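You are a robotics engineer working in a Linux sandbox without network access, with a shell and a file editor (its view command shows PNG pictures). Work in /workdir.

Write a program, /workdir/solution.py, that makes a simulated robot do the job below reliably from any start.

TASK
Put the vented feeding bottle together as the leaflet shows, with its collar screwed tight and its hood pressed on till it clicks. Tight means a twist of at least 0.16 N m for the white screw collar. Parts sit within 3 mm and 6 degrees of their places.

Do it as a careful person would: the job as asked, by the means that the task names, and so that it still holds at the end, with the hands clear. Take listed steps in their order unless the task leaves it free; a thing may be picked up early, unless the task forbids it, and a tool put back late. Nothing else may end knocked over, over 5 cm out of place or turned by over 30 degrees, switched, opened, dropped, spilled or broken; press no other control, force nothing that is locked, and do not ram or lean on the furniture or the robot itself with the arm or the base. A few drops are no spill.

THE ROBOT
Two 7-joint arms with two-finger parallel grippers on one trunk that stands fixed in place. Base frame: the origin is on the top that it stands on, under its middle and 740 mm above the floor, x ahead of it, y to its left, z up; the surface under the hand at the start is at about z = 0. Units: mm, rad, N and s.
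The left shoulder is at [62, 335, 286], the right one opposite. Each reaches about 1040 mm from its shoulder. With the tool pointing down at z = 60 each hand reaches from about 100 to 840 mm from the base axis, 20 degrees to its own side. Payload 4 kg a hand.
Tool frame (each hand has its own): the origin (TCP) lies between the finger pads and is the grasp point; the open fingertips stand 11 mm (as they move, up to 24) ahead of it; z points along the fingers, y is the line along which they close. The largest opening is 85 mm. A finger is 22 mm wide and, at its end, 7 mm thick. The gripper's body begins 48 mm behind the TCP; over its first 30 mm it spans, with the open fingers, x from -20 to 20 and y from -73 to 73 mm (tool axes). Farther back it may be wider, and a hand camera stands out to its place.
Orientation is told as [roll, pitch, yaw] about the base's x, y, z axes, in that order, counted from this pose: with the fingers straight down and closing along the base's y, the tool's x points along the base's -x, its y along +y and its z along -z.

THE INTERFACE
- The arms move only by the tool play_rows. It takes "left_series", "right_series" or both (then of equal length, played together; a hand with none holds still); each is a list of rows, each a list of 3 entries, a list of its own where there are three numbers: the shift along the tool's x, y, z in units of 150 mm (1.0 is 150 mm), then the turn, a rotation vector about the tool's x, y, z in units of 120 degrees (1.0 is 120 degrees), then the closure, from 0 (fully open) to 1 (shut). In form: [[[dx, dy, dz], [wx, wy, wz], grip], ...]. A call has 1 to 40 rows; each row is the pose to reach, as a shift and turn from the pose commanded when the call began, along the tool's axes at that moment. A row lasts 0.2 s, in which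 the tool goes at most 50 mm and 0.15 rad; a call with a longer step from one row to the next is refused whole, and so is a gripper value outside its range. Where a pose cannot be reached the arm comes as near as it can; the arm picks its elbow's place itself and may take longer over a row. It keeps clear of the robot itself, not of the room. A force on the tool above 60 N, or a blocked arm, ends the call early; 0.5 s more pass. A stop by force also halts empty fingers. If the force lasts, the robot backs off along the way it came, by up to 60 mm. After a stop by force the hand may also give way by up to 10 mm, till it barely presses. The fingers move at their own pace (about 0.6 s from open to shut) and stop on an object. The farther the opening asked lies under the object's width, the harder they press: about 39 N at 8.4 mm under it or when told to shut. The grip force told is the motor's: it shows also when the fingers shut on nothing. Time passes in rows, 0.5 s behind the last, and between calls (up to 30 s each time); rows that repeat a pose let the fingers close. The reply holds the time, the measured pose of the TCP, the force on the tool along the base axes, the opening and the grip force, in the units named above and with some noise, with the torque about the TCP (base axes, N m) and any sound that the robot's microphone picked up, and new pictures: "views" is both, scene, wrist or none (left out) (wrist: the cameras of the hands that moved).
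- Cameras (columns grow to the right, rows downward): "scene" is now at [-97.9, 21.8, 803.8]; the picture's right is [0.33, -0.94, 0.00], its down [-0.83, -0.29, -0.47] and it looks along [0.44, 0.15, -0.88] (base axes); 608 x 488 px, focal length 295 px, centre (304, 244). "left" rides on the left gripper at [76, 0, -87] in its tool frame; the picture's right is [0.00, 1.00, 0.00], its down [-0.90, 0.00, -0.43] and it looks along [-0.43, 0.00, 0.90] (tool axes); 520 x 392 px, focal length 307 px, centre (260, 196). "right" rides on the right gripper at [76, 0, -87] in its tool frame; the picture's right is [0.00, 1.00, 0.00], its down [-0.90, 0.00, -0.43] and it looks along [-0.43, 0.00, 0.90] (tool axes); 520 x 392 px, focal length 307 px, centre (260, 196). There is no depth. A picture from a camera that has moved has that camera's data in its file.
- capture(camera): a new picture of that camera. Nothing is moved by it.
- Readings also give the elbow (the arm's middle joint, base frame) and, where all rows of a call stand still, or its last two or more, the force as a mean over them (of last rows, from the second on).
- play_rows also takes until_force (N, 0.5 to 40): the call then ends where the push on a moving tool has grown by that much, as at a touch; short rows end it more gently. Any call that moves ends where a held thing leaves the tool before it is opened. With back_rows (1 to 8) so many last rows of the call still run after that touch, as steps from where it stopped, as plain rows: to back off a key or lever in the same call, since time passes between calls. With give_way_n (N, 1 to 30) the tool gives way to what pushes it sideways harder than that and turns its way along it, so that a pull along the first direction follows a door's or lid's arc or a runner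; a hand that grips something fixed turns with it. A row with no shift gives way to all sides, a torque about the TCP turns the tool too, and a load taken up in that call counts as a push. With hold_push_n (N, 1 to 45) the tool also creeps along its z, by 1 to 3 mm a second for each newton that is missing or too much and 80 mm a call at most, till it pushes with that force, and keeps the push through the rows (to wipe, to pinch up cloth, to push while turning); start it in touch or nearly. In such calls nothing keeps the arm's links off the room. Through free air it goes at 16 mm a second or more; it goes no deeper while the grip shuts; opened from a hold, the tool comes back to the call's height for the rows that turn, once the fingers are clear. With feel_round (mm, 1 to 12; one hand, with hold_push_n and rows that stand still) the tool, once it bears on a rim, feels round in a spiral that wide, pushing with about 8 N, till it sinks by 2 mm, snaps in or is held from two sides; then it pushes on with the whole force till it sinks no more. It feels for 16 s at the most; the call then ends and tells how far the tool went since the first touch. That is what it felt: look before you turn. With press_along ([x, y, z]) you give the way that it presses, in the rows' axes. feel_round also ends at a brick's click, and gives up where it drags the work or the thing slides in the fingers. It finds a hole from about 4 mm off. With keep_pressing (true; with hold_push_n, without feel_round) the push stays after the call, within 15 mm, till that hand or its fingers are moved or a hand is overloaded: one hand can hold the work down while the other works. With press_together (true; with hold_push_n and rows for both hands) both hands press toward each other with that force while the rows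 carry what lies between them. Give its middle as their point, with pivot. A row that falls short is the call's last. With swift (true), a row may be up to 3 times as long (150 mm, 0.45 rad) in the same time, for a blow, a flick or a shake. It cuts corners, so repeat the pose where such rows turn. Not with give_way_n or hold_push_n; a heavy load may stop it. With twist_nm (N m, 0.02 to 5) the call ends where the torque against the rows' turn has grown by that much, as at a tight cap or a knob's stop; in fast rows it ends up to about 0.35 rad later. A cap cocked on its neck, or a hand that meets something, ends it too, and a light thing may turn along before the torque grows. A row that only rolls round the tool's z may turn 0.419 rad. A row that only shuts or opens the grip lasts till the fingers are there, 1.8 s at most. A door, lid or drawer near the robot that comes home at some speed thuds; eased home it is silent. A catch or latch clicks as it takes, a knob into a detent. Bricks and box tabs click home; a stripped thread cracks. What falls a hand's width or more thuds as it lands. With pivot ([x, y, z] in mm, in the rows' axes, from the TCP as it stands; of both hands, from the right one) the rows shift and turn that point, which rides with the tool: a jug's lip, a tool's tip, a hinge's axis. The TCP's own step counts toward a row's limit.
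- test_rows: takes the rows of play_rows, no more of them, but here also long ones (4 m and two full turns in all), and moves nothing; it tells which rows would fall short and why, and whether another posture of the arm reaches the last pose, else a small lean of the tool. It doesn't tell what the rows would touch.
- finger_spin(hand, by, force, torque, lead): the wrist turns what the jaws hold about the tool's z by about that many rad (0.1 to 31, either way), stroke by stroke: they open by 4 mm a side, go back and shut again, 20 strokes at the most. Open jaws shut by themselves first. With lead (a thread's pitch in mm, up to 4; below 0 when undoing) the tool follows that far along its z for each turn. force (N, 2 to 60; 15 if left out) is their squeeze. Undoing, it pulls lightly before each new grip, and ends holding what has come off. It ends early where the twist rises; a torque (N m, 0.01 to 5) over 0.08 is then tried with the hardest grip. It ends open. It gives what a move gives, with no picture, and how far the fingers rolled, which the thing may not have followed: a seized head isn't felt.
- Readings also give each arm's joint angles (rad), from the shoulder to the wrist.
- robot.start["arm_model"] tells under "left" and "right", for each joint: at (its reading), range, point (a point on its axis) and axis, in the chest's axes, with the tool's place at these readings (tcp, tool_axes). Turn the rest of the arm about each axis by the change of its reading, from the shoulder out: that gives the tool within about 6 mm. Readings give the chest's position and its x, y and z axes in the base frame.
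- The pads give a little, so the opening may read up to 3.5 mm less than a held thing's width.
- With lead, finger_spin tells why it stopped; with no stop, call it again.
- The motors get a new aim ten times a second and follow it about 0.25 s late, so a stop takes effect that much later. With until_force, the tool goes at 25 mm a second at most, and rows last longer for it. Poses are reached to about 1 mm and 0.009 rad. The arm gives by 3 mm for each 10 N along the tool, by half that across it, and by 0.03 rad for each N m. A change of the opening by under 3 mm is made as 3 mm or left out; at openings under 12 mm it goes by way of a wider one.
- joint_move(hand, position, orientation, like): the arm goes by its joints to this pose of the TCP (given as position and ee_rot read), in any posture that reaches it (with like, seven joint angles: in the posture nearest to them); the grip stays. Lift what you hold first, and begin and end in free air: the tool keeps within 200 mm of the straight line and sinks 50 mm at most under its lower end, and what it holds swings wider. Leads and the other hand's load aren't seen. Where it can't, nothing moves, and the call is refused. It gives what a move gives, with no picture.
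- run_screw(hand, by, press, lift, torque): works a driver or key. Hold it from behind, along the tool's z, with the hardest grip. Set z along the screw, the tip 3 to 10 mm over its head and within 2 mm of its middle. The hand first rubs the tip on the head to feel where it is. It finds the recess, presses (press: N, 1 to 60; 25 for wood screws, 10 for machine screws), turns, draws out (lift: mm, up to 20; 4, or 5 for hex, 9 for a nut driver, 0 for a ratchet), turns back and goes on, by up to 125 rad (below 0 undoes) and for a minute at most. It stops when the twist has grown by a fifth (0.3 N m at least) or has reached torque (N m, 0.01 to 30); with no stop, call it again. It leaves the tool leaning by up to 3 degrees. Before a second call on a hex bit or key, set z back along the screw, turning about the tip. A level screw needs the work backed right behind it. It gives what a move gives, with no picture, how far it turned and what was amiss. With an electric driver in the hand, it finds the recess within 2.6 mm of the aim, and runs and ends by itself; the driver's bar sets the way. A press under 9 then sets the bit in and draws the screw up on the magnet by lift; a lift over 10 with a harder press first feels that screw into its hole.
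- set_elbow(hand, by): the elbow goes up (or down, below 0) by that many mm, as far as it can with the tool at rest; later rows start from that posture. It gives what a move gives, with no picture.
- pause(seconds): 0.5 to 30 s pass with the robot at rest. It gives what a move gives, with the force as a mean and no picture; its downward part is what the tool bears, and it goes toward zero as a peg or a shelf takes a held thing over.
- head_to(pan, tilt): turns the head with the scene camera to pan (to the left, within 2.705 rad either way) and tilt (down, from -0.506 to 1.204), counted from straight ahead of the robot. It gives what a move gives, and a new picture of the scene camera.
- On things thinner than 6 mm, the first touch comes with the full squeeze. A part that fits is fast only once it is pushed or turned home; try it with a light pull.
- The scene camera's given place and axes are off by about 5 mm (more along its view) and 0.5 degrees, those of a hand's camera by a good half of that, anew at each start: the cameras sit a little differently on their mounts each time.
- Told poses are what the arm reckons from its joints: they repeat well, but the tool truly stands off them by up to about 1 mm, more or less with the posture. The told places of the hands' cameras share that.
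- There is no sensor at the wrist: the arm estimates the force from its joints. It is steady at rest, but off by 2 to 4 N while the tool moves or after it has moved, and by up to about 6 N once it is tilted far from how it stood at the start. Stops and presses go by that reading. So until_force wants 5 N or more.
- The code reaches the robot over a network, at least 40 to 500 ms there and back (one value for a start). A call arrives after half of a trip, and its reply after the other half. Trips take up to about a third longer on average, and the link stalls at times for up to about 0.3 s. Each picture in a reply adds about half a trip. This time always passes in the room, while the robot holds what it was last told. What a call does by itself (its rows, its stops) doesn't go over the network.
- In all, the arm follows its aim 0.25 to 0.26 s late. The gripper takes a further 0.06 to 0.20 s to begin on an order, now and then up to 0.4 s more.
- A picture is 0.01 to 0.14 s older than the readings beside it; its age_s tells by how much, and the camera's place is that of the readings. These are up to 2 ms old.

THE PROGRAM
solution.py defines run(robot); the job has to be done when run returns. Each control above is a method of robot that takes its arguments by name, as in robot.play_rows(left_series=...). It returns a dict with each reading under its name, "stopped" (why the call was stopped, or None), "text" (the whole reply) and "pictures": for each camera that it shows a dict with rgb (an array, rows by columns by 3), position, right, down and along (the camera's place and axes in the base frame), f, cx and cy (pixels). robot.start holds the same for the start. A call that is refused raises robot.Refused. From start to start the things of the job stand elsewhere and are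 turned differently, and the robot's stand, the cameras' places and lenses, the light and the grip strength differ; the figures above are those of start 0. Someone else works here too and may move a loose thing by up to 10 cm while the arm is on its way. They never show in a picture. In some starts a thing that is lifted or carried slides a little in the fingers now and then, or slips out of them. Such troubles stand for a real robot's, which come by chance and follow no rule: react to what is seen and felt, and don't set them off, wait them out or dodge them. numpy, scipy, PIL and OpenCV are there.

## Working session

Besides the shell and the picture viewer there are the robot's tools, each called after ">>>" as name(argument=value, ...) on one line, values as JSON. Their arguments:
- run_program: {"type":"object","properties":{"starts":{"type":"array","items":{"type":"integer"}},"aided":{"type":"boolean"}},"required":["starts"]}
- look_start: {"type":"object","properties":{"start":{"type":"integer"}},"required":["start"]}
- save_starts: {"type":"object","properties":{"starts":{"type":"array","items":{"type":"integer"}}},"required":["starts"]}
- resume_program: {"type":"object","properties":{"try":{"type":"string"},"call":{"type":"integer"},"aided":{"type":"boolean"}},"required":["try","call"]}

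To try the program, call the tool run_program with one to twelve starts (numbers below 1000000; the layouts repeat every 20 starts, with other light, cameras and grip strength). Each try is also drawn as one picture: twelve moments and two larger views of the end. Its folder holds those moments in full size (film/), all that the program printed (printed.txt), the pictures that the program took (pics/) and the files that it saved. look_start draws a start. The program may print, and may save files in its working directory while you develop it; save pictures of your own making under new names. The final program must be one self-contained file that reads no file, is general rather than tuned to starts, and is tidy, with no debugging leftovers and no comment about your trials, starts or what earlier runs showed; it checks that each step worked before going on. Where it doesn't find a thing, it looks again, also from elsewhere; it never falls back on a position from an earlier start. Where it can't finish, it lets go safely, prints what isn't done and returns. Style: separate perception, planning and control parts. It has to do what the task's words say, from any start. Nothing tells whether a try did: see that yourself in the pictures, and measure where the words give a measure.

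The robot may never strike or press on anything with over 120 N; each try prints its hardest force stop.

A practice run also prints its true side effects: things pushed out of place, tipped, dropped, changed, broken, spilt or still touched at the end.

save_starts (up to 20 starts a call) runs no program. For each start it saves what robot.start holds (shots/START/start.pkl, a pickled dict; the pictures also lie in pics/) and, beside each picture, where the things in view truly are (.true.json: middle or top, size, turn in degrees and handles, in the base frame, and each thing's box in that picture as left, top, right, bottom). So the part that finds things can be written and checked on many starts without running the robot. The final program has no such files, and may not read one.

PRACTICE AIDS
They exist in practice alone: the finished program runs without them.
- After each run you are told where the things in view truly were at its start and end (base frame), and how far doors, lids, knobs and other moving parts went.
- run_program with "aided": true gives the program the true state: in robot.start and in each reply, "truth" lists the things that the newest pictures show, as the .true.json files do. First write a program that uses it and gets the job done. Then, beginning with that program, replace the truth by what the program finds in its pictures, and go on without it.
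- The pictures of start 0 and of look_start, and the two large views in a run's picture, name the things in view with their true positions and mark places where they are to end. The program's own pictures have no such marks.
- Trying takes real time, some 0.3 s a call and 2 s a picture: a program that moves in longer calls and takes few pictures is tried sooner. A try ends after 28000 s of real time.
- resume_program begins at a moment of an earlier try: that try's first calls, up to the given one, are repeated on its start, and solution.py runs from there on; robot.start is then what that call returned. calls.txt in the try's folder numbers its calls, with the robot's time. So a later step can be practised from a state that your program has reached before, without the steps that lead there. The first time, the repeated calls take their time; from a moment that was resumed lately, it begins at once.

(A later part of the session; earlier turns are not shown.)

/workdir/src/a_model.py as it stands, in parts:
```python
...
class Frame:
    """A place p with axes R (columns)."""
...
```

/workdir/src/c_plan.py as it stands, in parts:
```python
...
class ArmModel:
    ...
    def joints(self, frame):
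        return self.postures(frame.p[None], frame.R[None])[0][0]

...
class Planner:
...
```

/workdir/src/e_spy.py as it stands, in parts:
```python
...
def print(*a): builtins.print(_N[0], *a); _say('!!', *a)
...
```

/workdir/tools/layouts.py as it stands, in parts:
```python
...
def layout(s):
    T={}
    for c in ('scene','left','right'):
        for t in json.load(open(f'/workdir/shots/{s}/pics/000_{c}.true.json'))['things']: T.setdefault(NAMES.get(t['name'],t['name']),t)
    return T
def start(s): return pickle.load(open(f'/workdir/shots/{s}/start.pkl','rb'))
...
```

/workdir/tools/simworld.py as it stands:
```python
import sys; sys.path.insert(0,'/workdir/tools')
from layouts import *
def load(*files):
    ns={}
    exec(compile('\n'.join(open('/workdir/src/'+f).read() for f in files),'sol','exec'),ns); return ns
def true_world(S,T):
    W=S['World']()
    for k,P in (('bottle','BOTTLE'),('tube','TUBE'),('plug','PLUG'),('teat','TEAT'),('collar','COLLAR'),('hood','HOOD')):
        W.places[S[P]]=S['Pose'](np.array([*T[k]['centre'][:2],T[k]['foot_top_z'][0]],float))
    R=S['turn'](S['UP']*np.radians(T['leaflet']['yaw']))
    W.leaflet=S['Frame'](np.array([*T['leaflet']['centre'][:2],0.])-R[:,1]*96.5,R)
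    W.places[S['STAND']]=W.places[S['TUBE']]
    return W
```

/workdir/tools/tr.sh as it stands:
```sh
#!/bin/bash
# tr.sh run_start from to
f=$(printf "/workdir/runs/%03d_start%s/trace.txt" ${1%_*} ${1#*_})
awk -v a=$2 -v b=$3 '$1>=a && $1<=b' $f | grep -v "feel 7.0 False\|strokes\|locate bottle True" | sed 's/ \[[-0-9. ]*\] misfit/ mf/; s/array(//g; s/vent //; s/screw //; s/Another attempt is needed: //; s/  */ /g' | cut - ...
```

```bash
cd /workdir; tools/tr.sh 32_4 381 480 140; echo; tools/tr.sh 32_7 320 470 130 | grep -v "follow"
```

```text
381 DROP hood [194.9 36.7 198.5]
382 play_rows heard: thud
382 !! the hood slipped out of the fingers.
385 rivals hood [178. 65.]/79 0.39 236 [161. 72.]/96 0.33 301 [173. 65.]/23 0.29 369 [175. 68.]/159 0.28 253 [176. 62.]/101 0.28 246
385 locate hood False 0.79/1.0 
385 rivals bottle
385 locate bottle False err [ 57. 54.2 135.5] tilt 0.0/90
388 rivals hood [176. 64.]/89 0.57 558 [176. 64.]/88 0.57 552 [176. 64.]/89 0.51 553 [176. 65.]/125 0.49 486 [176. 63.]/123 0.47 500
388 locate hood True 0.85/2.0 err [-0.2 -0.2 -1.9] tilt 88.9/90
389 righting hood ('left', [164.7, 66.4, 39.7]), [ 0.1, 0.2, -1. ]), [ 237.7, -115.1, 49.4]), [-0.3, -0.6, -0.7]))
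392 measure l hood True 0.97/1.0 err [-0.2 1.2 -2.7] tilt 89.3/90 mf +0.2
394 measure l hood True 0.89/1.0 err [-0.7 1.1 -2.4] tilt 89.7/90 mf +0.6
398 measure l hood True 0.87/1.0 err [-0.3 0.3 -0.5] tilt 88.9/90 mf +1.3
407 feel 6.0 True z 48.9 seat [ 14. -234. -119.7]
413 rivals hood [ 218. -128.]/117 0.49 259 [ 220. -128.]/117 0.48 252 [ 219. -129.]/91 0.39 315 [ 219. -129.]/92 0.39 322 [ 219. -128.]/93 0
413 locate hood False 0.98/1.0 
415 rivals hood [ 219. -127.]/115 0.64 518 [ 220. -127.]/116 0.62 518 [ 213. -133.]/166 0.49 488 [ 215. -133.]/165 0.49 488 [ 215. -132.]/17
415 locate hood True 0.96/2.0 err [-0.3 1.5 -2.5] tilt 115.3/116
415 righting hood ('left', [ 210.3, -137.3, 42.2]), [ 0.1, 0.2, -1. ]), [ 242.2, -326.1, 42.3]), [-0.4, -0.7, -0.5]))
415 !! the robot refused joint_move (it found no way there; nothing moved).
416 rivals hood [ 220. -127.]/115 0.49 260 [ 220. -126.]/114 0.46 260 [ 208. -132.]/124 0.42 260 [ 216. -132.]/164 0.41 230 [ 215. -132.]/17
416 locate hood False 0.97/1.0 
418 rivals hood [ 220. -127.]/115 0.65 512 [ 220. -127.]/115 0.63 519 [ 214. -133.]/162 0.49 489 [ 215. -132.]/180 0.48 520 [ 215. -132.]/17
418 locate hood True 0.97/2.0 err [-0.1 1.2 -2. ] tilt 115.4/116
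419 righting hood ('left', [ 210.6, -137.6, 42.7]), [ 0.1, 0.2, -1. ]), [ 242.2, -326.1, 42.4]), [-0.4, -0.7, -0.5]))
419 !! the robot refused joint_move (it found no way there; nothing moved).
435 rivals hood [ 219. -126.]/116 0.78 1277 [ 220. -125.]/110 0.75 1259 [ 219. -126.]/111 0.73 1291 [ 220. -125.]/105 0.71 1254 [ 220. -125.
435 locate hood True 0.94/4.9 err [-0.2 2.7 0.2] tilt 115.9/116
451 righting hood ('left', [ 210.6, -136.3, 44.9]), [ 0.1, 0.2, -1. ]), [ 242.1, -326.2, 42.4]), [-0.4, -0.7, -0.5]))
451 !! the robot refused joint_move (it found no way there; nothing moved).
452 rivals hood [ 219. -126.]/102 0.46 266 [ 218. -128.]/104 0.46 266 [ 220. -125.]/100 0.46 266 [ 219. -127.]/104 0.45 266 [ 219. -126.]/11
452 locate hood False 0.92/1.0 
454 rivals hood [ 219. -127.]/116 0.62 519 [ 219. -127.]/118 0.60 519 [ 220. -127.]/103 0.57 523 [ 220. -128.]/98 0.53 585 [ 220. -127.]/99 
454 locate hood True 0.93/2.0 err [-0.9 1.5 -1.9] tilt 116.5/116
455 righting hood ('left', [ 207.3, -134.7, 42.4]), [ 0.3, -0. , -1. ]), [ 242.1, -326.3, 42.4]), [-0.4, -0.7, -0.5]))
458 measure l hood True 0.81/1.0 err [ 1. 1.3 -1.7] tilt 115.8/116 mf -2.1
460 measure l hood True 0.73/1.0 err [ 0.6 1.3 -0.5] tilt 116.1/116 mf +0.7
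464 measure l hood True 0.70/1.0 err [0.3 1.2 0.3] tilt 116.7/116 mf +1.0
472 feel 6.0 True z 40.2 seat [ 18.4 -447.1 -125.4]
476 !! A look is left out: the robot refused joint_move (it found no way there; nothing moved).
478 rivals hood [ 268. -303.]/161 0.44 182 [ 268. -301.]/157 0.42 233 [ 275. -306.]/100 0.38 258 [ 260. -298.]/98 0.37 265 [ 259. -299.]/98 
478 locate hood True 0.69/1.0 err [-0.5 1.4 1.2] tilt 2.0/0

320 DROP hood [438.2 -48.5 198.2]
321 !! the hood slipped out of the fingers.
324 rivals hood [ 431. -130.]/161 0.22 163 [ 438. -110.]/123 0.22 153 [ 429. -133.]/157 0.22 165 [ 439. -110.]/163 0.22 131 [ 433.
324 locate hood False 0.58/0.6 
324 locate bottle False 0.25/0.7 err [-19.8 1.1 -0.5] tilt 0.0/34
327 rivals hood [450. 14.]/167 0.23 315 [449. 15.]/159 0.21 369 [450. 15.]/179 0.21 372 [451. 13.]/159 0.20 366 [450. 16.]/180 0.2
327 locate hood True 0.34/1.6 err [ -10.5 62.5 -140. ] tilt 179.3/34
328 turning_over hood ('right', [ 0.1, -0.2, -1. ]), [477.8, 8.8, 417.8]), [-0.7, 0.2, -0.7]), 0.7012904368578742, [ 300.2, -209.9
331 measure r hood False 0.08/1.0 NOCOL err [ -10.5 62.5 -140. ] tilt 179.3/34 mf +0.0
331 !! the hood is not where it was.
333 rivals hood
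333 locate hood False 
333 locate bottle False 0.21/0.7 err [-19.9 1.1 -0.5] tilt 0.0/34
336 rivals hood [ 546. -196.]/163 0.24 270 [ 549. -197.]/158 0.24 250 [ 546. -197.]/158 0.23 250 [ 549. -199.]/100 0.23 219 [ 548.
336 locate hood False 0.46/1.0 
336 rivals bottle [456. -44.]/0 0.15 1174 [ 504. -227.]/0 0.12 380
336 locate bottle False 0.26/1.3 err [-19.9 1.1 -0.5] tilt 0.0/34
338 rivals hood [259. -9.]/101 0.20 709 [262. -14.]/106 0.20 678 [260. -10.]/102 0.20 703 [260. -9.]/98 0.20 729 [266. -18.]/103 0
338 locate hood False 
338 locate bottle False 0.26/2.0 err [-19.9 1.1 -0.5] tilt 0.0/34
340 rivals hood [261. -14.]/107 0.18 926 [528. -97.]/180 0.17 881 [527. -97.]/179 0.17 876 [530. -96.]/158 0.15 918 [531. -89.]/98
340 locate hood False 
340 locate bottle False 0.30/2.7 err [-19.9 1.1 -0.5] tilt 0.0/34
347 rivals hood [528. -60.]/105 0.24 1299 [530. -46.]/88 0.22 1246 [529. -46.]/86 0.21 1249 [522. -51.]/115 0.20 1128 [527. -61.]/
347 locate hood False 0.29/4.5 
347 locate bottle False 0.32/3.3 err [-19.9 1.1 -0.5] tilt 0.0/34
349 rivals hood [529. -60.]/105 0.24 1553 [522. -51.]/117 0.21 1382 [517. -55.]/101 0.20 1383 [516. -56.]/98 0.20 1373 [ 529. -129
349 locate hood False 
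349 inspect hood 0.47/6.0 [ 0.6 -0. 0.3] err [-3.4 0.8 -0.2] tilt 0.4/34
351 measure l hood True 0.64/1.0 err [-5.3 -0.4 -0.8] tilt 7.4/34 mf +0.2
353 measure l hood True 0.62/1.0 err [-4.1 -1.7 -1. ] tilt 28.0/34 mf +9.8
357 measure l hood True 0.42/1.0 err [-1.8 -5.8 1.7] tilt 41.1/34 mf +8.5
362 take_up hood 0.33/1.0 54.0 23.6 [-5.1 0.5 29.4] [-1.3 -0. 2.5]
363 !! the hood slipped out of the fingers.
382 rivals hood
382 locate hood False 
382 inspect hood 0.58/3.7 [ 0.7 0.3 -1.4] err [-2.2 0.3 -0.9] tilt 0.6/29
385 measure r hood True 0.52/1.0 err [-3.6 0.8 -0.6] tilt 0.0/29 mf +0.0
387 measure r hood True 0.45/1.0 err [-2. 1.5 -1. ] tilt 8.0/29 mf +0.7
391 measure r hood True 0.69/1.0 err [-0.6 -0.5 -0.7] tilt 28.8/29 mf +10.1
391 !! the hood has been moved.
394 rivals hood [393. -62.]/160 0.24 120 [386. -58.]/127 0.23 125 [397. -58.]/120 0.23 118 [394. -61.]/161 0.23 109 [394. -59.]/11
394 locate hood False 
394 locate bottle False 0.31/0.6 err [-3. 0. 0.5] tilt 0.0/29
397 rivals hood [ 419. -111.]/125 0.16 384 [ 417. -105.]/157 0.16 367 [448. 36.]/120 0.16 383 [439. 40.]/139 0.16 356 [442. 36.]/1
397 locate hood False 
397 locate bottle False 0.31/1.3 err [-3. 0. 0.5] tilt 0.0/29
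399 rivals hood [391. -63.]/158 0.20 437 [414. -98.]/159 0.20 466 [413. -96.]/159 0.18 484 [413. -98.]/159 0.18 486 [411. -98.]/15
399 locate hood False 
399 locate bottle False 0.32/2.0 err [-3. 0. 0.5] tilt 0.0/29
401 rivals hood [514. -71.]/97 0.21 831 [515. -72.]/98 0.19 831 [ 515. -120.]/105 0.18 923 [533. -78.]/81 0.18 1028 [414. -98.]/15
401 locate hood False 
401 inspect hood 0.44/4.0 [ 0. 0. -0.3] err [-3.4 0.8 0.2] tilt 0.5/29
404 measure r hood True 0.51/1.0 err [0.2 4.5 1.5] tilt 22.5/29 mf -4.4
406 measure r hood True 0.53/1.0 err [-0.5 2.3 1. ] tilt 30.5/29 mf +20.3
410 measure r hood True 0.42/1.0 err [0.4 1.8 2.2] tilt 28.5/29 mf +9.7
415 take_up hood 0.46/1.0 58.7 40.9 [-3.3 -0. 23. ] [-1.9 -0. 2.4]
424 feel 6.0 True z 202.5 seat [ 0.6 -0.4 25.7]
425 feel 7.0 True z 201.7 seat [ 2. -0. 25.]
426 feel 14.0 True z 193.9 seat [ 1.5 -0.8 17.2]
435 feel 6.0 True z 194.1 seat [ 1.1 0. 17.4]
436 feel 7.0 True z 193.9 seat [ 1.1 -0.1 17.2]
437 feel 14.0 True z 191.8 seat [ 1.5 0.7 15.1]
446 feel 6.0 True z 192.3 seat [ 0.3 -0.4 15.5]
447 feel 7.0 True z 192.0 seat [ 1.2 -0.2 15.2]
448 feel 14.0 True z 188.4 seat [ 1.9 -0.3 11.7]
448 !! the hood doesn't go on.
453 feel 6.0 True z 193.3 seat [ 14.2 -10.9 16.5]
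457 rivals hood [ 441. -109.]/123 0.22 143 [ 432. -109.]/136 0.22 154 [ 435. -108.]/144 0.22 128 [453. -96.]/157 0.22 156 [ 448. -
457 locate hood False 
457 locate bottle False 0.32/0.6 err [-16.5 -1.9 -0.5] tilt 0.0/29
460 rivals hood [452. 38.]/179 0.18 376 [451. 38.]/180 0.18 375 [450. 43.]/99 0.18 418 [450. 43.]/120 0.18 413 [454. 32.]/159 0.18
460 locate hood False 
460 inspect hood 0.43/2.0 [ 0.1 -0.3 -0.4] err [-3.6 0.5 -0.9] tilt 0.5/29
463 measure r hood True 0.70/1.0 err [-1.5 -0.9 -1.5] tilt 0.0/29 mf -36.2
465 measure r hood True 0.60/1.0 err [-0.3 -0.8 -0.9] tilt 12.3/29 mf +2.3
469 measure r hood True 0.64/1.0 err [ 0.3 -0.6 0.4] tilt 24.3/29 mf +11.5
```

```bash
cd /workdir; export OMP_NUM_THREADS=1 OPENBLAS_NUM_THREADS=1; cat > tmp/j1.py <<'E'
import sys; sys.path.insert(0,'/workdir/tools')
from dev import *
L=load('32_4'); W=simworld.true_world(S,layout(4)); P=Planner(start(4),W); arm=P.arms['left']
for e in L:
    if 410<e['n']<460 and e['side']=='left': f=Frame(e['p'],e['R']); print(e['n'],e['tag'][-1],f.p,f.R[:,0],f.R[:,2],arm.joints(f))
print(arm.limits.T)
E
python3 tmp/j1.py; grep -n "refused" runs/0{2[0-9],3[0-2]}_*/printed.txt | cut -d: -f1 | uniq -c
```

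```text
413 views_from [ 147.5 -116.5  360. ] [-1.   -0.01  0.  ] [-0.01  0.   -1.  ] [ 1.37  0.34 -0.    1.27 -0.    1.53  1.76]
415 views_from [ 265.9 -185.9  360.4] [ 0.37 -0.93  0.  ] [-0. -0. -1.] [ 1.19  0.62 -0.    0.82 -0.    1.7  -0.  ]
416 searching [ 265.9 -185.9  360.4] [ 0.37 -0.93  0.  ] [-0. -0. -1.] [ 1.19  0.62 -0.    0.82 -0.    1.7  -0.  ]
418 views_from [ 129.8 -123.4  359.9] [-1.    0.03 -0.  ] [ 0. -0. -1.] [ 1.42  0.35 -0.    1.26  0.    1.53  1.75]
419 searching [ 129.8 -123.4  359.9] [-1.    0.03 -0.  ] [ 0. -0. -1.] [ 1.42  0.35 -0.    1.26  0.    1.53  1.75]
421 views_from [269.6 199.8 410.1] [ 0.01  1.   -0.  ] [-0. -0. -1.] [ 0.55 -0.16 -0.    1.67 -0.    1.63 -2.12]
423 views_from [540.6 199.7 410.2] [0. 1. 0.] [-0.  0. -1.] [ 0.26  0.47 -0.    0.92 -0.    1.76 -1.84]
425 views_from [329.3 -40.3 409.5] [0.43 0.9  0.  ] [ 0.  0. -1.] [ 0.94  0.35 -0.    1.09  0.    1.69 -2.07]
447 views_from [269.9 200.  409.5] [0. 1. 0.] [ 0.  0. -1.] [ 0.56 -0.16 -0.    1.67  0.    1.63 -2.12]
449 views_from [540.  200.5 410.4] [-0.  1.  0.] [-0. -0. -1.] [ 0.26  0.47 -0.    0.92 -0.    1.76 -1.84]
451 views_from [329.4 -40.6 409.9] [0.42 0.91 0.  ] [ 0.  0. -1.] [ 0.94  0.35 -0.    1.09  0.    1.69 -2.08]
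452 searching [329.4 -40.6 409.9] [0.42 0.91 0.  ] [ 0.  0. -1.] [ 0.94  0.35 -0.    1.09  0.    1.69 -2.08]
454 views_from [ 128.8 -122.8  359.9] [-1.    0.04  0.  ] [-0. -0. -1.] [ 1.42  0.35 -0.    1.26 -0.    1.53  1.76]
455 searching [ 128.8 -122.8  359.9] [-1.    0.04  0.  ] [-0. -0. -1.] [ 1.42  0.35 -0.    1.26 -0.    1.53  1.76]
458 measure [ 164.9 -131.8  175.8] [-0.7  -0.68 -0.22] [ 0.31 -0.02 -0.95] [ 1.55  0.5  -0.    1.7   0.39  0.96  0.62]
[[-3.05 -2.2  -3.05  0.03 -3.05 -2.04 -3.05]
 [ 3.05  2.2   3.05  2.53  3.05  2.04  3.05]]
      5 runs/031_start4/printed.txt
      2 runs/031_start5/printed.txt
      1 runs/032_start2/printed.txt
      4 runs/032_start4/printed.txt
```

```bash
cd /workdir; ls; wc -l src/*; cat tools/build.sh; cat src/a_model.py
```

```text
pics
runs
shots
solution.py
src
src_old
src_v2
src_v3
start0
tmp
tools
   209 src/a_model.py
   662 src/b_see.py
    41 src/b_stub.py
   435 src/c_plan.py
   590 src/d_control.py
    69 src/e_spy.py
    32 src/f_drop.py
  2038 total
#!/bin/bash
cd /workdir/src; cat a_model.py b_see.py c_plan.py d_control.py ${1:+e_spy.py} ${2:+f_drop.py} > ../solution.py; cd ..
[ -n "$2" ] && echo "DROPS = '$2'" >> solution.py
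python3 -m pyflakes solution.py 2>/dev/null | grep -v "imported but\|redefinition"; python3 -c "import solution"; rm -f trace.txt; wc -l solution.py
"""Assembles the vented feeding bottle: vent tube, vent plug, teat, screw collar, hood.

Lengths are in mm, angles in rad, forces in N; places are in the robot's base frame.
The file has four parts: the model of the things, perception, planning and control.
"""
import itertools
from dataclasses import dataclass, field, replace

import cv2
import numpy as np
from scipy.optimize import least_squares, minimize
from scipy.spatial.transform import Rotation

# ======================================================================================
# Model: frames, the parts of the bottle, and what is known about the table
# ======================================================================================

UP = np.array([0.0, 0.0, 1.0])
TOOL_DOWN = np.diag([-1.0, 1.0, -1.0])
SIDES = ("left", "right")
FULL_OPENING = 85.0
CAMERA_PLACE, CAMERA_AXIS = np.array([76.0, 0.0, -87.0]), np.array([-0.43, 0.0, 0.903])   # tool frame
TRAY_FLOOR = 4.0


def unit(v):
    return v / np.maximum(np.linalg.norm(v, axis=-1, keepdims=True), 1e-9)


def turn(rotvec):
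    return Rotation.from_rotvec(rotvec).as_matrix()


def heading(angle):
    return np.array([np.cos(angle), np.sin(angle), 0.0])


def angle_between(a, b):
    return float(np.arccos(np.clip(np.dot(a, b), -1.0, 1.0)))


def turn_onto(a, b):
    """The smallest rotation that takes the direction a to the direction b."""
    return turn(unit(np.cross(a, b)) * angle_between(a, b))


def tool_axes(yaw, lean=0.0):
    """Fingers down, the camera looking along yaw; lean swings the fingers that way."""
    return turn(UP * yaw) @ turn([0.0, -lean, 0.0]) @ TOOL_DOWN


@dataclass(frozen=True, eq=False)
class Frame:
    """A place p with axes R (columns)."""
    p: np.ndarray
    R: np.ndarray

    def shifted(self, by):
        return Frame(self.p + by, self.R)

    def backed(self, distance):
        return self.shifted(-distance * self.R[:, 2])

    def at_height(self, z):
        return self.shifted(UP * (z - self.p[2]))

    def toward(self, other, share):
        swing = Rotation.from_matrix(self.R.T @ other.R).as_rotvec()
        return Frame(self.p + share * (other.p - self.p), self.R @ turn(share * swing))

    def gap(self, other):
        """Distance and angle to another frame."""
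        swing = Rotation.from_matrix(self.R.T @ other.R).magnitude()
        return float(np.linalg.norm(other.p - self.p)), float(swing)


@dataclass(frozen=True, eq=False)
class Pose:
    """Where a round part is: the middle of its lower end, and its axis from there."""
    foot: np.ndarray
    axis: np.ndarray = field(default_factory=lambda: UP)

    def at(self, height):
        return self.foot + height * self.axis

    def shifted(self, by):
        return Pose(self.foot + by, self.axis)

    def within(self, frame):
        return Pose(frame.R.T @ (self.foot - frame.p), frame.R.T @ self.axis)

    def carried_by(self, frame):
        return Pose(frame.p + frame.R @ self.foot, frame.R @ self.axis)

    @property
    def tilt(self):
        return angle_between(self.axis, UP)

    @property
    def lies(self):
        return bool(np.sin(self.tilt) > 0.45)

    @property
    def stands(self):
        return self.tilt < 0.45

    @property
    def is_level(self):
        return bool(np.sin(self.tilt) < 0.06)

    @property
    def is_upside_down(self):
        return self.tilt > 2.35


@dataclass(frozen=True, eq=False)
class Part:
    name: str
    height: float
    radius: float
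    seat: float = 0.0      # height of its foot in the finished bottle
    tips: float = 0.0      # height above its foot that the fingertips go down to
    width: float = 0.0     # its width where it is gripped
    squeeze: float = 0.0   # the opening asked for to grip it
    push: float = 0.0      # the most force that seating it may take
    leeway: float = 3.0    # how far above its seat it may come to rest
    ride: float = 0.0      # how much higher it may stay till the fingers let it go
    rests: tuple = ()      # the tilts, in degrees, at which it can lie after a fall


BOTTLE = Part("bottle", 125.0, 29.0, tips=60.0, width=58.0)
TUBE = Part("vent tube", 121.0, 23.0, seat=12.0, tips=111.0, width=46.0, squeeze=39.0, push=24.0, ride=7.0, rests=(85,))
PLUG = Part("vent plug", 18.0, 23.0, seat=127.0, tips=10.0, width=24.0, squeeze=16.0, push=36.0, leeway=4.0, rests=(180,))
TEAT = Part("teat", 41.0, 23.0, seat=135.5, tips=5.0, width=37.0, squeeze=30.0, leeway=5.5, ride=7.0, rests=(118,))
COLLAR = Part("screw collar", 34.0, 29.0, seat=114.0, tips=11.0, width=58.0, squeeze=48.0, push=14.0, rests=(90, 180))
HOOD = Part("hood", 41.0, 27.5, seat=142.5, tips=11.0, width=55.0, squeeze=47.0, push=14.0, rests=(98, 180))
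FLANGE = Part("flange of the vent plug", 18.0, 23.0, tips=2.0, width=46.0, squeeze=39.0)
SKIRT = Part("skirt of the vent plug", 18.0, 23.0, tips=13.0, width=33.0, squeeze=25.0)
STAND = Part("stand of the vent tube", 64.0, 15.0)
ORDER = (TUBE, PLUG, TEAT, COLLAR, HOOD)

THREAD_PITCH = 3.0
THREAD_TRAVEL = 6.0         # the loose collar rests this far above its seat
LEAFLET_WIDTH, LEAFLET_HEIGHT, LEAFLET_DEPTH, LEAFLET_LEAN = 420.0, 265.0, 193.0, 134.0


@dataclass
class Load:
    """A part in a hand."""
    part: Part
    origin: Pose            # where it was taken from
    pose: Pose              # in the tool frame
    bias: np.ndarray        # how far off that the hand's camera makes it out


@dataclass
class World:
    """What the robot believes."""
    places: dict = field(default_factory=dict)    # Part -> Pose of what is neither held nor fitted
    homes: dict = field(default_factory=dict)     # Part -> Pose at the start
    disturbed: set = field(default_factory=set)   # the parts that may have left their tray's floor
    fitted: list = field(default_factory=list)    # the parts on the bottle, in their order
    leaflet: Frame = None                         # the middle of its front foot; y points back
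    tight: bool = False
    clicked: bool = False

    def seat_of(self, part):
        raised = THREAD_TRAVEL if part is COLLAR and not self.tight else 0.0
        return self.places[BOTTLE].shifted(UP * (part.seat + raised))

    def stack_top(self):
        return max(self.seat_of(part).foot[2] + part.height for part in [BOTTLE] + self.fitted)

    def members(self, thing):
        """The parts [(part, pose)] to know a thing by: for the bottle, the two on top."""
        if thing is not BOTTLE:
            return [(thing, self.places[thing])]
        return [(part, self.seat_of(part)) for part in ([BOTTLE] + self.fitted)[:-3:-1]]

    def others(self, thing):
        """The parts [(part, pose)] that may hide a thing."""
        others = [(part, pose) for part, pose in self.places.items() if part not in (thing, BOTTLE)]
        if thing is not BOTTLE and not (thing in self.places and self.on_bottle(thing)):
            others += [(part, self.seat_of(part)) for part in self.fitted]
        return others

    def overlap(self, part, pose, other):
        apart = (pose.at(part.height / 2) - self.places[other].at(other.height / 2))[:2]
        return np.hypot(*apart) < 0.7 * (part.radius + other.radius)

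    def on_bottle(self, part):
        pose = self.places[part]
        return bool(BOTTLE in self.places and self.overlap(part, pose, BOTTLE) and pose.at(part.height)[2] > BOTTLE.height)

    def at_seat(self, part, pose, aside, above):
        off = pose.at(part.tips) - self.seat_of(part).at(part.tips)
        return np.hypot(*off[:2]) < aside and abs(off[2]) < above and pose.tilt < np.radians(6)

    def has_room(self, part, pose):
        """Whether the part can be there without standing in another one, or in the leaflet."""
        if self.leaflet is not None:
            x, y, _ = pose.within(self.leaflet).foot
            if abs(x) < LEAFLET_WIDTH / 2 and -part.radius / 2 < y < LEAFLET_DEPTH:
                return False
        return not any(self.overlap(part, pose, other) for other in self.places if other not in (part, STAND))

    def left_to_do(self):
        steps = [f"the {part.name} is not fitted" for part in ORDER if part not in self.fitted]
        return steps + ["the collar is not tight"] * (not self.tight) + ["the hood has not clicked"] * (not self.clicked)
```

```bash
cd /workdir; cat src/c_plan.py
```

```text
# ======================================================================================
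# Planning: arm postures, room round the arms, and the choice of arm and grasp
# ======================================================================================

TRAVEL_HEIGHT = 360.0       # of the TCP, for moves by the joints: above all on the table
MEETING_HEIGHT = 420.0      # where a part goes from hand to hand
HOVER = 60.0                # a last look is taken this far back from a grasp
FAR_HOVER = 140.0
CARRY_GAP = 22.0            # a carried part passes this far above the bottle
PLAY = 16.0                 # the fingers open this much wider than a part
PRESS_OPENING = 14.0
SWINGS = (0, 20, -20, 40, -40, 60, -60, 90, -90, 120, -120, 150, -150)     # degrees, of a load about its axis


def hand_spheres(opening):
    """Spheres (x, y, z, radius) that cover a hand and its wrist, in the tool frame."""
    half, tip = opening / 2, tip_reach(opening)
    side = [(x, half + 4.5 + flare, z, 5.0) for x in (-7, 0, 7)
            for z, flare in ((tip - 5, 0), (tip - 15, 1), (tip - 25, 3), (tip - 34, 5))]
    side += [(0, half + 14, -28, 15), (0, half + 16, -48, 17), (0, 52, -70, 22),
             (0, 42, -92, 22), (62, 25, -152, 28)]
    middle = [(0, 0, -72, 24), (0, 0, -112, 40), (0, 0, -155, 44), (0, 0, -205, 46),
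              (0, 0, -255, 48), (80, 0, -98, 18), (55, 0, -105, 15), (-42, 0, -100, 18)]
    return np.array(side + [(x, -y, z, r) for x, y, z, r in side] + middle, float)


class ArmModel:
    """A shoulder-elbow-wrist arm, taken with its elbow up."""

    def __init__(self, start, side):
        model = start["arm_model"][side]
        chest = np.array(start["chest axes"]).T
        points = np.array(model["point"] + [model["tcp"]]) @ chest.T + start["chest position"]
        axes = unit(np.array(model["axis"]) @ chest.T)
        for i, reading in enumerate(model["at"]):      # stretch the arm straight up
            back = turn(-reading * axes[i])
            points[i + 1:] = (points[i + 1:] - points[i]) @ back.T + points[i]
            axes[i + 1:] = axes[i + 1:] @ back.T
        self.side = side
        self.outward = 1.0 if side == "left" else -1.0
        self.shoulder = np.array([*points[0, :2], points[1, 2]])
        self.upper, self.fore, self.hand = np.diff(points[[1, 3, 5, 7], 2])
        self.signs = np.sign(axes[np.arange(7), [2, 1, 2, 1, 2, 1, 2]])
        self.limits = np.array(model["range"])

    def frame(self, joints):
        q = np.asarray(joints) * self.signs
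        upper = Rotation.from_euler("ZYZ", q[:3]).as_matrix()
        fore = upper @ turn([0.0, q[3], 0.0])
        hand = fore @ Rotation.from_euler("ZYZ", q[4:]).as_matrix()
        p = self.shoulder + self.upper * upper[:, 2] + self.fore * fore[:, 2] + self.hand * hand[:, 2]
        return Frame(p, hand * [-1, -1, 1])

    def postures(self, places, axes):
        """Joint angles, elbows, wrists and the ease (1 is plenty, below 0 fails) of poses."""
        wrists = places - self.hand * axes[:, :, 2]
        span = wrists - self.shoulder
        length = np.linalg.norm(span, axis=1)
        a, b = self.upper, self.fore
        bend = np.arccos(np.clip((length ** 2 - a * a - b * b) / (2 * a * b), -1, 1))
        pan = np.arctan2(span[:, 1], span[:, 0])
        pitch = np.arccos(span[:, 2] / length) - np.arctan2(b * np.sin(bend), a + b * np.cos(bend))
        elbows = self.shoulder + a * np.c_[np.sin(pitch) * np.cos(pan), np.sin(pitch) * np.sin(pan), np.cos(pitch)]
        fore = Rotation.from_euler("ZY", np.c_[pan, pitch + bend]).as_matrix()
        m = fore.transpose(0, 2, 1) @ (axes * [-1, -1, 1])
        joints = np.c_[pan, pitch, 0 * pan, bend, np.arctan2(m[:, 1, 2], m[:, 0, 2]),
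                       np.arccos(np.clip(m[:, 2, 2], -1, 1)), np.arctan2(m[:, 2, 1], -m[:, 2, 0])]
        if abs(joints[0, 4]) > np.pi / 2 + 0.3:         # the same pose with the wrist bent back
            joints[:, 5] *= -1
            joints[:, [4, 6]] -= np.pi * np.sign(joints[:, [4, 6]])
        joints *= self.signs
        spare = np.minimum(joints - self.limits[:, 0], self.limits[:, 1] - joints)
        ease = (spare / [0.6, 0.3, 0.3, 0.25, 0.8, 0.2, 0.9]).min(axis=1)
        ease = np.minimum(ease, (a + b - 6 - length) / 30)
        ease = np.minimum(ease, 0.4 + 2 * np.abs(joints[:, 5]))
        if len(joints) > 1 and np.abs(np.diff(joints, axis=0)).max() > 1.0:
            ease[:] = -1.0
        return joints, elbows, wrists, ease

    def joints(self, frame):
        return self.postures(frame.p[None], frame.R[None])[0][0]

    def spheres(self, frames, opening):
        """Spheres over the hand and links at all those frames, and the ease of the worst."""
        places, axes = np.array([f.p for f in frames]), np.array([f.R for f in frames])
        _, elbows, wrists, ease = self.postures(places, axes)
        local = hand_spheres(opening)
        hand = places[:, None] + np.einsum("nij,kj->nki", axes, local[:, :3])
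        share = np.linspace(0, 1, 6)[None, :, None]
        links = np.concatenate([wrists[:, None] + share * (elbows - wrists)[:, None],
                                elbows[:, None] + 0.45 * share * (self.shoulder - elbows)[:, None]], axis=1)
        radii = np.r_[local[:, 3], np.full(links.shape[1], 56.0)]
        centres = np.concatenate([hand, links], axis=1)
        return np.c_[centres.reshape(-1, 3), np.tile(radii, len(frames))], float(ease.min())

    def aloft(self, frame):
        """The frame raised to the travel height, and drawn in as far as the reach needs."""
        high = frame.at_height(max(TRAVEL_HEIGHT, frame.p[2]))
        span = high.p - self.hand * high.R[:, 2] - self.shoulder
        level = np.hypot(*span[:2])
        wanted = np.clip(level, 170.0, np.sqrt(max(675.0 ** 2 - span[2] ** 2, 200.0 ** 2)))
        return high.shifted(unit(span * [1, 1, 0]) * (wanted - level))

    def parked(self):
        out = heading(self.outward * 1.5)
        return Frame(self.shoulder * [1, 1, 0] + 215 * out + 440 * UP, tool_axes(self.outward * np.pi))


def along(*corners, step=45.0):
    """Frames along the straight path through those corners."""
    frames = [corners[0]]
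    for a, b in zip(corners, corners[1:]):
        distance, angle = a.gap(b)
        count = int(max(distance / step, angle / 0.3)) + 1
        frames += [a.toward(b, k / count) if angle > 1e-3 else a.shifted((b.p - a.p) * k / count)
                   for k in range(1, count + 1)]
    return frames


class Obstacles:
    """Everything an arm must keep off. Room is a distance over the distance wished for."""

    def __init__(self, world, arms, without=()):
        self.leaflet = world.leaflet
        self.spheres = np.zeros((0, 4))
        mast = unit(np.array([-100.0, 0.0, 670.0]))
        self.posts = [(Pose(np.zeros(3)), 130.0, 55.0, 25.0), (Pose(np.array([55.0, 0, 85])), 50.0, 45.0, 25.0),
                      (Pose(130 * UP, mast), 800.0, 35.0, 60.0)]
        self.posts += [(Pose(arm.shoulder * [1, 1, 0]), 330.0, 55.0, 25.0) for arm in arms.values()]
        for part, pose in world.places.items():
            if part not in without:
                height = world.stack_top() if part is BOTTLE else part.height
                self.posts.append((pose, height, part.radius, 25.0 if part in (BOTTLE, TUBE) else 12.0))

    def with_arm(self, arm, frame, opening):
        self.spheres = arm.spheres([frame], opening)[0]
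        self.spheres = self.spheres[self.spheres[:, 3] > 10]
        return self

    def rooms(self, spheres):
        centres, radii = spheres[:, :3], spheres[:, 3]
        rooms = [((centres[:, 2] - radii) / np.where(radii > 10, 18.0, 0.1)).min()]
        for pose, length, radius, wish in self.posts:
            offset = centres - pose.foot
            height = offset @ pose.axis
            beside = np.sqrt(np.maximum((offset ** 2).sum(axis=1) - height ** 2, 0)) - radius
            beyond = np.abs(height - length / 2) - length / 2
            gap = np.hypot(np.maximum(beside, 0), np.maximum(beyond, 0)) + np.minimum(np.maximum(beside, beyond), 0)
            rooms.append((gap - radii).min() / wish)
        if self.leaflet is not None:
            x, y, z = ((centres - self.leaflet.p) @ self.leaflet.R).T
            front = unit(np.array([-LEAFLET_HEIGHT, LEAFLET_LEAN]))
            back = unit(np.array([LEAFLET_HEIGHT, LEAFLET_DEPTH - LEAFLET_LEAN]))
            off = np.max([front[0] * y + front[1] * z, back[0] * (y - LEAFLET_DEPTH) + back[1] * z,
                          z - LEAFLET_HEIGHT], axis=0)
            aside = np.abs(x) - LEAFLET_WIDTH / 2
            gap = np.where((off > 0) & (aside > 0), np.hypot(off, aside), np.maximum(off, aside))
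            rooms.append((gap - radii).min() / 55.0)
        if len(self.spheres):
            big = spheres[radii > 10]
            gap = np.linalg.norm(big[:, None, :3] - self.spheres[:, :3], axis=2) - big[:, 3:] - self.spheres[:, 3]
            rooms.append((gap / np.where((big[:, 3:] > 50) | (self.spheres[:, 3] > 50), 70.0, 12.0)).min() + 0.5)
        return rooms


@dataclass(frozen=True, eq=False)
class Grasp:
    side: str
    frame: Frame
    handle: Part            # what the fingers take
    merit: float = 0.0


def merit_of(rooms):
    """Near 1 where all rooms are ample; the tightest one counts most."""
    return float(1 - np.sum(np.exp(-2.2 * np.array(rooms))) * 1.5)


def seat_frame(hold, seat, axes):
    """The tool frame, turned as near to axes as may be, that puts a held part at its seat."""
    axes = turn_onto(axes @ hold.axis, seat.axis) @ axes
    return Frame(seat.foot - axes @ hold.foot, axes)


def grasp_frame(part, pose, axes):
    """The tool frame, with about those axes, whose pads take the part squarely at its gripping height."""
    if pose.is_upside_down:
        pose = Pose(pose.at(part.height), -pose.axis)
    jaws = axes[:, 1]
    axes = turn_onto(jaws, unit(jaws - (jaws @ pose.axis) * pose.axis)) @ axes
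    slant = angle_between(-axes[:, 2], pose.axis)
    middle = pose.at(part.tips + 6 * abs(np.cos(slant)) + 5 * np.sin(slant) + 6 * np.sin(slant) ** 3)
    if part is FLANGE:      # the corners of the fingertips stay off the floor
        middle[2] = max(middle[2], SHAPES[PLUG].lowest(pose) + 2 - 6 * axes[2, 2] + 11 * abs(axes[2, 0]))
    return Frame(middle - (tip_reach(part.width) - 6) * axes[:, 2], axes)


class Planner:
    def __init__(self, start, world):
        self.world = world
        self.arms = {side: ArmModel(start, side) for side in SIDES}

    def obstacles(self, side, without=(), holder=None):
        """What that arm has to keep off while the other one is parked, or is at the holder's grasp."""
        other = self.arms[SIDES[side == "left"]]
        frame, opening = (holder.frame, BOTTLE.width) if holder else (other.parked(), FULL_OPENING)
        return Obstacles(self.world, self.arms, without).with_arm(other, frame, opening)

    def rooms(self, side, frames, opening, obstacles):
        spheres, ease = self.arms[side].spheres(frames, opening)
        return [ease] if ease <= 0 else [ease] + obstacles.rooms(spheres)

    def carrying(self, part, hold, frame):
        """The frame at the height where the held part clears the bottle."""
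        return frame.shifted(UP * (self.world.stack_top() + CARRY_GAP - hold.carried_by(frame).foot[2]))

    def beside(self, frame):
        """The frame shifted on its level till the camera sees the top of the bottle, past a held part."""
        eye, ray = frame.p + frame.R @ CAMERA_PLACE, frame.R @ [-0.16, 0.0, 1.0]
        offset = self.world.places[BOTTLE].at(self.world.stack_top()) - eye
        return frame.shifted(offset - ray * offset[2] / ray[2])

    def carry_rooms(self, side, part, hold, start, down, obstacles):
        """The rooms on the way of a held part from start to its seat, and of the hand from there on."""
        arm, opening = self.arms[side], part.width + PLAY
        over = self.carrying(part, hold, down)
        rooms = self.rooms(side, along(start, self.carrying(part, hold, start), self.beside(over), over), opening, obstacles[0])
        return rooms + self.rooms(side, along(down, over, arm.aloft(over)), opening, obstacles[1])

    def in_sight(self, part, frame):
        """Whether the hand's camera has a free view of the part from there."""
        eye, aim = frame.p + frame.R @ CAMERA_PLACE, self.world.places[part].at(part.tips)
        return not any(SHAPES[other].hides(pose, aim + 10 * np.eye(3), eye).any() for other, pose in self.world.others(part))

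    def grasps(self, part, handle, leans, shunned):
        """The ways to put the fingers round a loose part; their merit counts the slant and earlier bad luck."""
        pose, yaws, rolls = self.world.places[part], np.radians(np.arange(0, 360, 12)), [0.0]
        if pose.lies and not pose.is_upside_down:
            yaws, rolls = np.arctan2(pose.axis[1], pose.axis[0]) + np.array([0.0, np.pi]), [0.0, 0.25, -0.25, 0.5, -0.5]
        for lean, yaw, roll in itertools.product(np.radians(leans), yaws, rolls):
            frame = grasp_frame(handle, pose, turn(roll * pose.axis) @ tool_axes(yaw, lean))
            misses = sum(abs(frame.R[:, 1] @ other.frame.R[:, 1]) > 0.92 for other in shunned)
            for side in SIDES:
                repeats = sum(side == other.side and frame.gap(other.frame)[1] < 0.2 for other in shunned)
                yield Grasp(side, frame, handle, -1.2 * abs(lean) * (not pose.lies) - abs(roll) - 0.15 * (misses + repeats))

    def approach_rooms(self, grasp, obstacles):
        far = grasp.frame.backed(FAR_HOVER)
        path = along(self.arms[grasp.side].aloft(far), far, grasp.frame)
        return self.rooms(grasp.side, path, grasp.handle.width + PLAY, obstacles)

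    def pick(self, part, favoured, shunned):
        """The best grasp from which a part can be carried straight to its seat, or None."""
        world, best = self.world, None
        pose = world.places[part]
        if not pose.stands and part is not TUBE:
            return None
        obstacles = {side: [self.obstacles(side, [part] + [BOTTLE] * world.on_bottle(part)), self.obstacles(side, [part, BOTTLE])]
                     for side in SIDES}
        for grasp in self.grasps(part, part, [0, 12, -12, 24, -24] + [36, -36, -48] * pose.lies, shunned):
            side, frame, merit = grasp.side, grasp.frame, grasp.merit - 0.12 * (grasp.side != favoured)
            if best and best.merit > 1 + merit:
                continue
            rooms, hold = self.approach_rooms(grasp, obstacles[side][0]), pose.within(frame)
            if min(rooms) > 0:
                merit -= 0.5 * (not self.in_sight(part, frame)) + 0.3 * angle_between(-UP, hold.axis) * pose.lies
                onward, down = self.setting(side, part, hold, frame, SWINGS if pose.lies else [0], obstacles[side])
                merit += merit_of(rooms) + onward - 1
                if down and (not best or merit > best.merit):
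                    best = Grasp(side, frame, part, merit)
        return best

    def setting(self, side, part, hold, start, swings=SWINGS, obstacles=None):
        """The merit and the frame at which a hand that is now at start best sets its load on the bottle."""
        best, obstacles = (-np.inf, None), obstacles or [self.obstacles(side, [BOTTLE])] * 2
        for swing in np.radians(swings):
            down = seat_frame(hold, self.world.seat_of(part), turn(UP * swing) @ start.R)
            rooms = self.carry_rooms(side, part, hold, start, down, obstacles)
            if min(rooms) > 0 and merit_of(rooms) - 0.4 * abs(swing) > best[0]:
                best = merit_of(rooms) - 0.4 * abs(swing), down
        return best

    def open_spots(self, part):
        """The roomiest places on the table, between the things known to stand on it, and the part's own place."""
        world, obstacles = self.world, Obstacles(self.world, self.arms)
        homes = np.array([pose.foot for pose in world.homes.values()])
        known = np.vstack([homes, world.leaflet.p + LEAFLET_DEPTH * world.leaflet.R[:, 1]] + [arm.shoulder for arm in self.arms.values()])
        grid = [spot for spot in grid_over(known.min(axis=0)[:2], known.max(axis=0)[:2], 30.0)
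                if np.linalg.norm(homes - spot, axis=1).min() > 125]        # clear of the trays
        grid.sort(key=lambda spot: -min(obstacles.rooms(np.r_[spot[:2], 60.0, 1.0][None])))
        return apart(grid, 130.0, 4) + [world.homes[part].foot] * (part is not TUBE)

    def landing(self, part, grasp, hold, lean, spots):
        """The merit and the frame at which the hand of that grasp, with that lean, best sets its load on one of the spots."""
        best, arm, obstacles = (-np.inf, None), self.arms[grasp.side], self.obstacles(grasp.side, [part])
        for spot, yaw in itertools.product(spots, np.radians(np.arange(0, 360, 20))):
            axes = tool_axes(yaw, lean)
            down = Frame(resting(part, axes @ hold.axis, 0.0).foot + spot - axes @ hold.foot, axes)
            away = down.backed(FAR_HOVER)
            for frames in ([down], along(arm.aloft(down), down, away, arm.aloft(away))):
                rooms = self.rooms(grasp.side, frames, grasp.handle.width + PLAY, obstacles)
                if min(rooms) <= 0 or merit_of(rooms) <= best[0]:
                    break
            else:
                best = merit_of(rooms), down
        return best

    def free_grasps(self, part, handle, leans, shunned):
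        """The grasps on a fallen part that there is room for, the best first."""
        obstacles, free = {side: self.obstacles(side, [part]) for side in SIDES}, []
        for grasp in self.grasps(part, handle, leans, shunned):
            rooms = self.approach_rooms(grasp, obstacles[grasp.side])
            if min(rooms) > 0:
                free.append(replace(grasp, merit=grasp.merit + merit_of(rooms)))
        return sorted(free, key=lambda grasp: -grasp.merit)

    def righting(self, part, shunned):
        """A grasp on a fallen part, and a frame that sets it down in the open and as upright as may be; or None."""
        options, best, spots, tried = [], (-np.inf, None), self.open_spots(part), set()
        for grasp in self.free_grasps(part, FLANGE if part is PLUG else part, range(-60, 49, 12), shunned):
            hold = self.world.places[part].within(grasp.frame)
            upright = np.arctan2(-hold.axis[0], -hold.axis[2])      # the lean at which the part would be so
            for lean in {np.clip(upright, -limit, min(limit, 0.75)) for limit in np.radians([30, 45, 60, 75])}:
                topples = np.interp(abs(upright - lean), [0, 0.5, 0.8, 0.9], [0, 0.2, 0.8, 3.5])
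                options.append((grasp.merit - topples - 0.2 * lean ** 2, grasp, hold, lean))
        for merit, grasp, hold, lean in sorted(options, key=lambda option: -option[0]):
            kind = grasp.side, round(lean, 1), round(hold.axis[0], 1)
            if merit > best[0] and kind not in tried and len(tried) < 30:
                tried.add(kind)
                onward, down = self.landing(part, grasp, hold, lean, spots)
                if down and merit + onward - 1 > best[0]:
                    best = merit + onward - 1, (grasp, down)
        return best[1]

    def meetings(self, part, grasp):
        """The ways, best first, in which the hand of that grasp can offer the part's top to the other one."""
        hold, other = self.world.places[part].within(grasp.frame), SIDES[grasp.side == "left"]
        obstacles, found = {side: self.obstacles(side) for side in SIDES}, []
        for x, skew, roll in itertools.product((350.0, 480.0), (-0.4, 0.0, 0.4), np.radians(np.arange(0, 360, 45))):
            yaw = self.arms[other].outward * np.pi / 2 + skew
            pose = Pose(np.array([x, 0.0, MEETING_HEIGHT]), heading(yaw))
            offer = seat_frame(hold, pose, turn(roll * pose.axis) @ tool_axes(yaw, np.pi / 2))
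            rooms = self.rooms(grasp.side, along(offer, offer.backed(FAR_HOVER)), FULL_OPENING, obstacles[grasp.side])
            for jaws in np.outer([1, -1], np.cross(pose.axis, offer.R[:, 1])):
                frame = grasp_frame(part, pose, np.c_[np.cross(pose.axis, jaws), jaws, -pose.axis])
                both = rooms + self.rooms(other, along(frame.backed(FAR_HOVER), frame), FULL_OPENING, obstacles[other])
                if min(both) > 0:
                    found.append((offer, Grasp(other, frame, part, merit_of(both)), pose.within(frame)))
        return sorted(found, key=lambda meeting: -meeting[1].merit)

    def turning_over(self, part, shunned):
        """For a part that stands on its head: a grasp, the frame at which it is offered to the other hand,
        that hand's grasp, and the frame that sets it down; or None."""
        spots = self.open_spots(part)
        for grasp in self.free_grasps(part, SKIRT if part is PLUG else part, range(-36, 37, 12), shunned)[:6]:
            for offer, taking, hold in self.meetings(part, grasp)[:1]:
                _, down = self.landing(part, taking, hold, 0.0, spots)
                if down:
                    return grasp, offer, taking, down
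        return None

    def screwing(self):
        """The grasps of the hand that holds the bottle and of the one that turns the collar."""
        bottle, collar = self.world.places[BOTTLE], self.world.seat_of(COLLAR)
        best = None
        for side in SIDES:
            top = self.arms[SIDES[side == "left"]]
            to_bottle = bottle.foot - top.shoulder
            facing = np.arctan2(to_bottle[1], to_bottle[0]) + np.pi
            turning = grasp_frame(COLLAR, collar, tool_axes(facing))
            sweep = [grasp_frame(COLLAR, collar, tool_axes(facing + a)) for a in np.linspace(1.5, -1.5, 9)]
            sweep = along(top.aloft(turning), turning, sweep[0]) + sweep
            around = self.obstacles(side, [BOTTLE])
            for yaw in np.radians(np.arange(0, 360, 7.5)):
                frame = Frame(bottle.at(BOTTLE.tips) - 5 * heading(yaw), tool_axes(yaw, np.radians(60)))
                holder = Grasp(side, frame, BOTTLE)
                rooms = self.rooms(side, along(*self.holder_path(holder)), FULL_OPENING, around)
                if min(rooms) > 0:
                    rooms += self.rooms(top.side, sweep, 70.0, self.obstacles(top.side, [BOTTLE], holder))
                if min(rooms) > 0 and (best is None or merit_of(rooms) > best[1].merit):
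                    best = holder, Grasp(top.side, turning, COLLAR, merit_of(rooms))
        return best

    def pressing(self, favoured, top, start):
        """The grasp at which the nearly shut fingertips stand on the top of the hood."""
        best = None
        for side, arm in self.arms.items():
            obstacles = self.obstacles(side, [BOTTLE])
            for axes in [start.R] + [tool_axes(yaw) for yaw in np.radians(np.arange(0, 360, 15))]:
                frame = Frame(top - tip_reach(PRESS_OPENING) * axes[:, 2], axes)
                rooms = self.rooms(side, along(arm.aloft(frame), frame), FULL_OPENING, obstacles)
                merit = merit_of(rooms) - 0.3 * (side != favoured) - 0.2 * (axes is not start.R)
                if min(rooms) > 0 and angle_between(-axes[:, 2], UP) < 0.45 and (best is None or merit > best.merit):
                    best = Grasp(side, frame, HOOD, merit)
        return best

    def holder_path(self, holder):
        back = -unit(holder.frame.R[:, 2] * [1, 1, 0])
        near = holder.frame.shifted(55 * back + 18 * UP)
        above = holder.frame.shifted(75 * back + 120 * UP)
        return self.arms[holder.side].aloft(above), above, near, holder.frame

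    def lookouts(self, side, further=False):
        """Frames from which that hand's camera overlooks the table."""
        out = self.arms[side].outward
        spots = ((270, 200, 90), (540, 200, 90), (330, -40, 115))
        if further:
            spots = ((420, 330, 110), (520, 40, 65), (330, 90, 180), (250, 0, 20))
        return [self.arms[side].aloft(Frame(np.array([x, out * y, 410.0]), tool_axes(-out * np.radians(yaw))))
                for x, y, yaw in spots]

    def viewpoints(self, side, target):
        """Up to three frames from which that hand's camera sees the target, each from another side."""
        arm, frames = self.arms[side], []
        to_target = target - arm.shoulder
        for yaw in np.arctan2(to_target[1], to_target[0]) + np.array([1.2, np.pi, -1.2, 2.2, -2.2, 0.7, -0.7]):
            frame = arm.aloft(Frame(target - 90 * heading(yaw), tool_axes(yaw)))
            sight = unit(frame.R.T @ (target - frame.p) - CAMERA_PLACE)
            if angle_between(sight, CAMERA_AXIS) < 0.5 and arm.spheres([frame], FULL_OPENING)[1] > 0.1:
                frames.append(frame)
        return frames[:3]

    def swivels(self, side, frame, holder=None):
        """Frames turned about the tool's z, as far apart as there is room for."""
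        obstacles, angles = self.obstacles(side, holder=holder), [0.0, 0.0]
        for end, sign in enumerate((-1, 1)):
            for angle in sign * np.arange(0.25, 1.8, 0.25):
                turned = Frame(frame.p, frame.R @ turn(UP * angle))
                if min(self.rooms(side, along(frame, turned), FULL_OPENING, obstacles)) < 0.45:
                    break
                angles[end] = angle
        low = max(angles[0], min(-1.0, angles[1] - 2.0))
        return [Frame(frame.p, frame.R @ turn(UP * a)) for a in (low, min(angles[1], low + 2.0)) if a]
```

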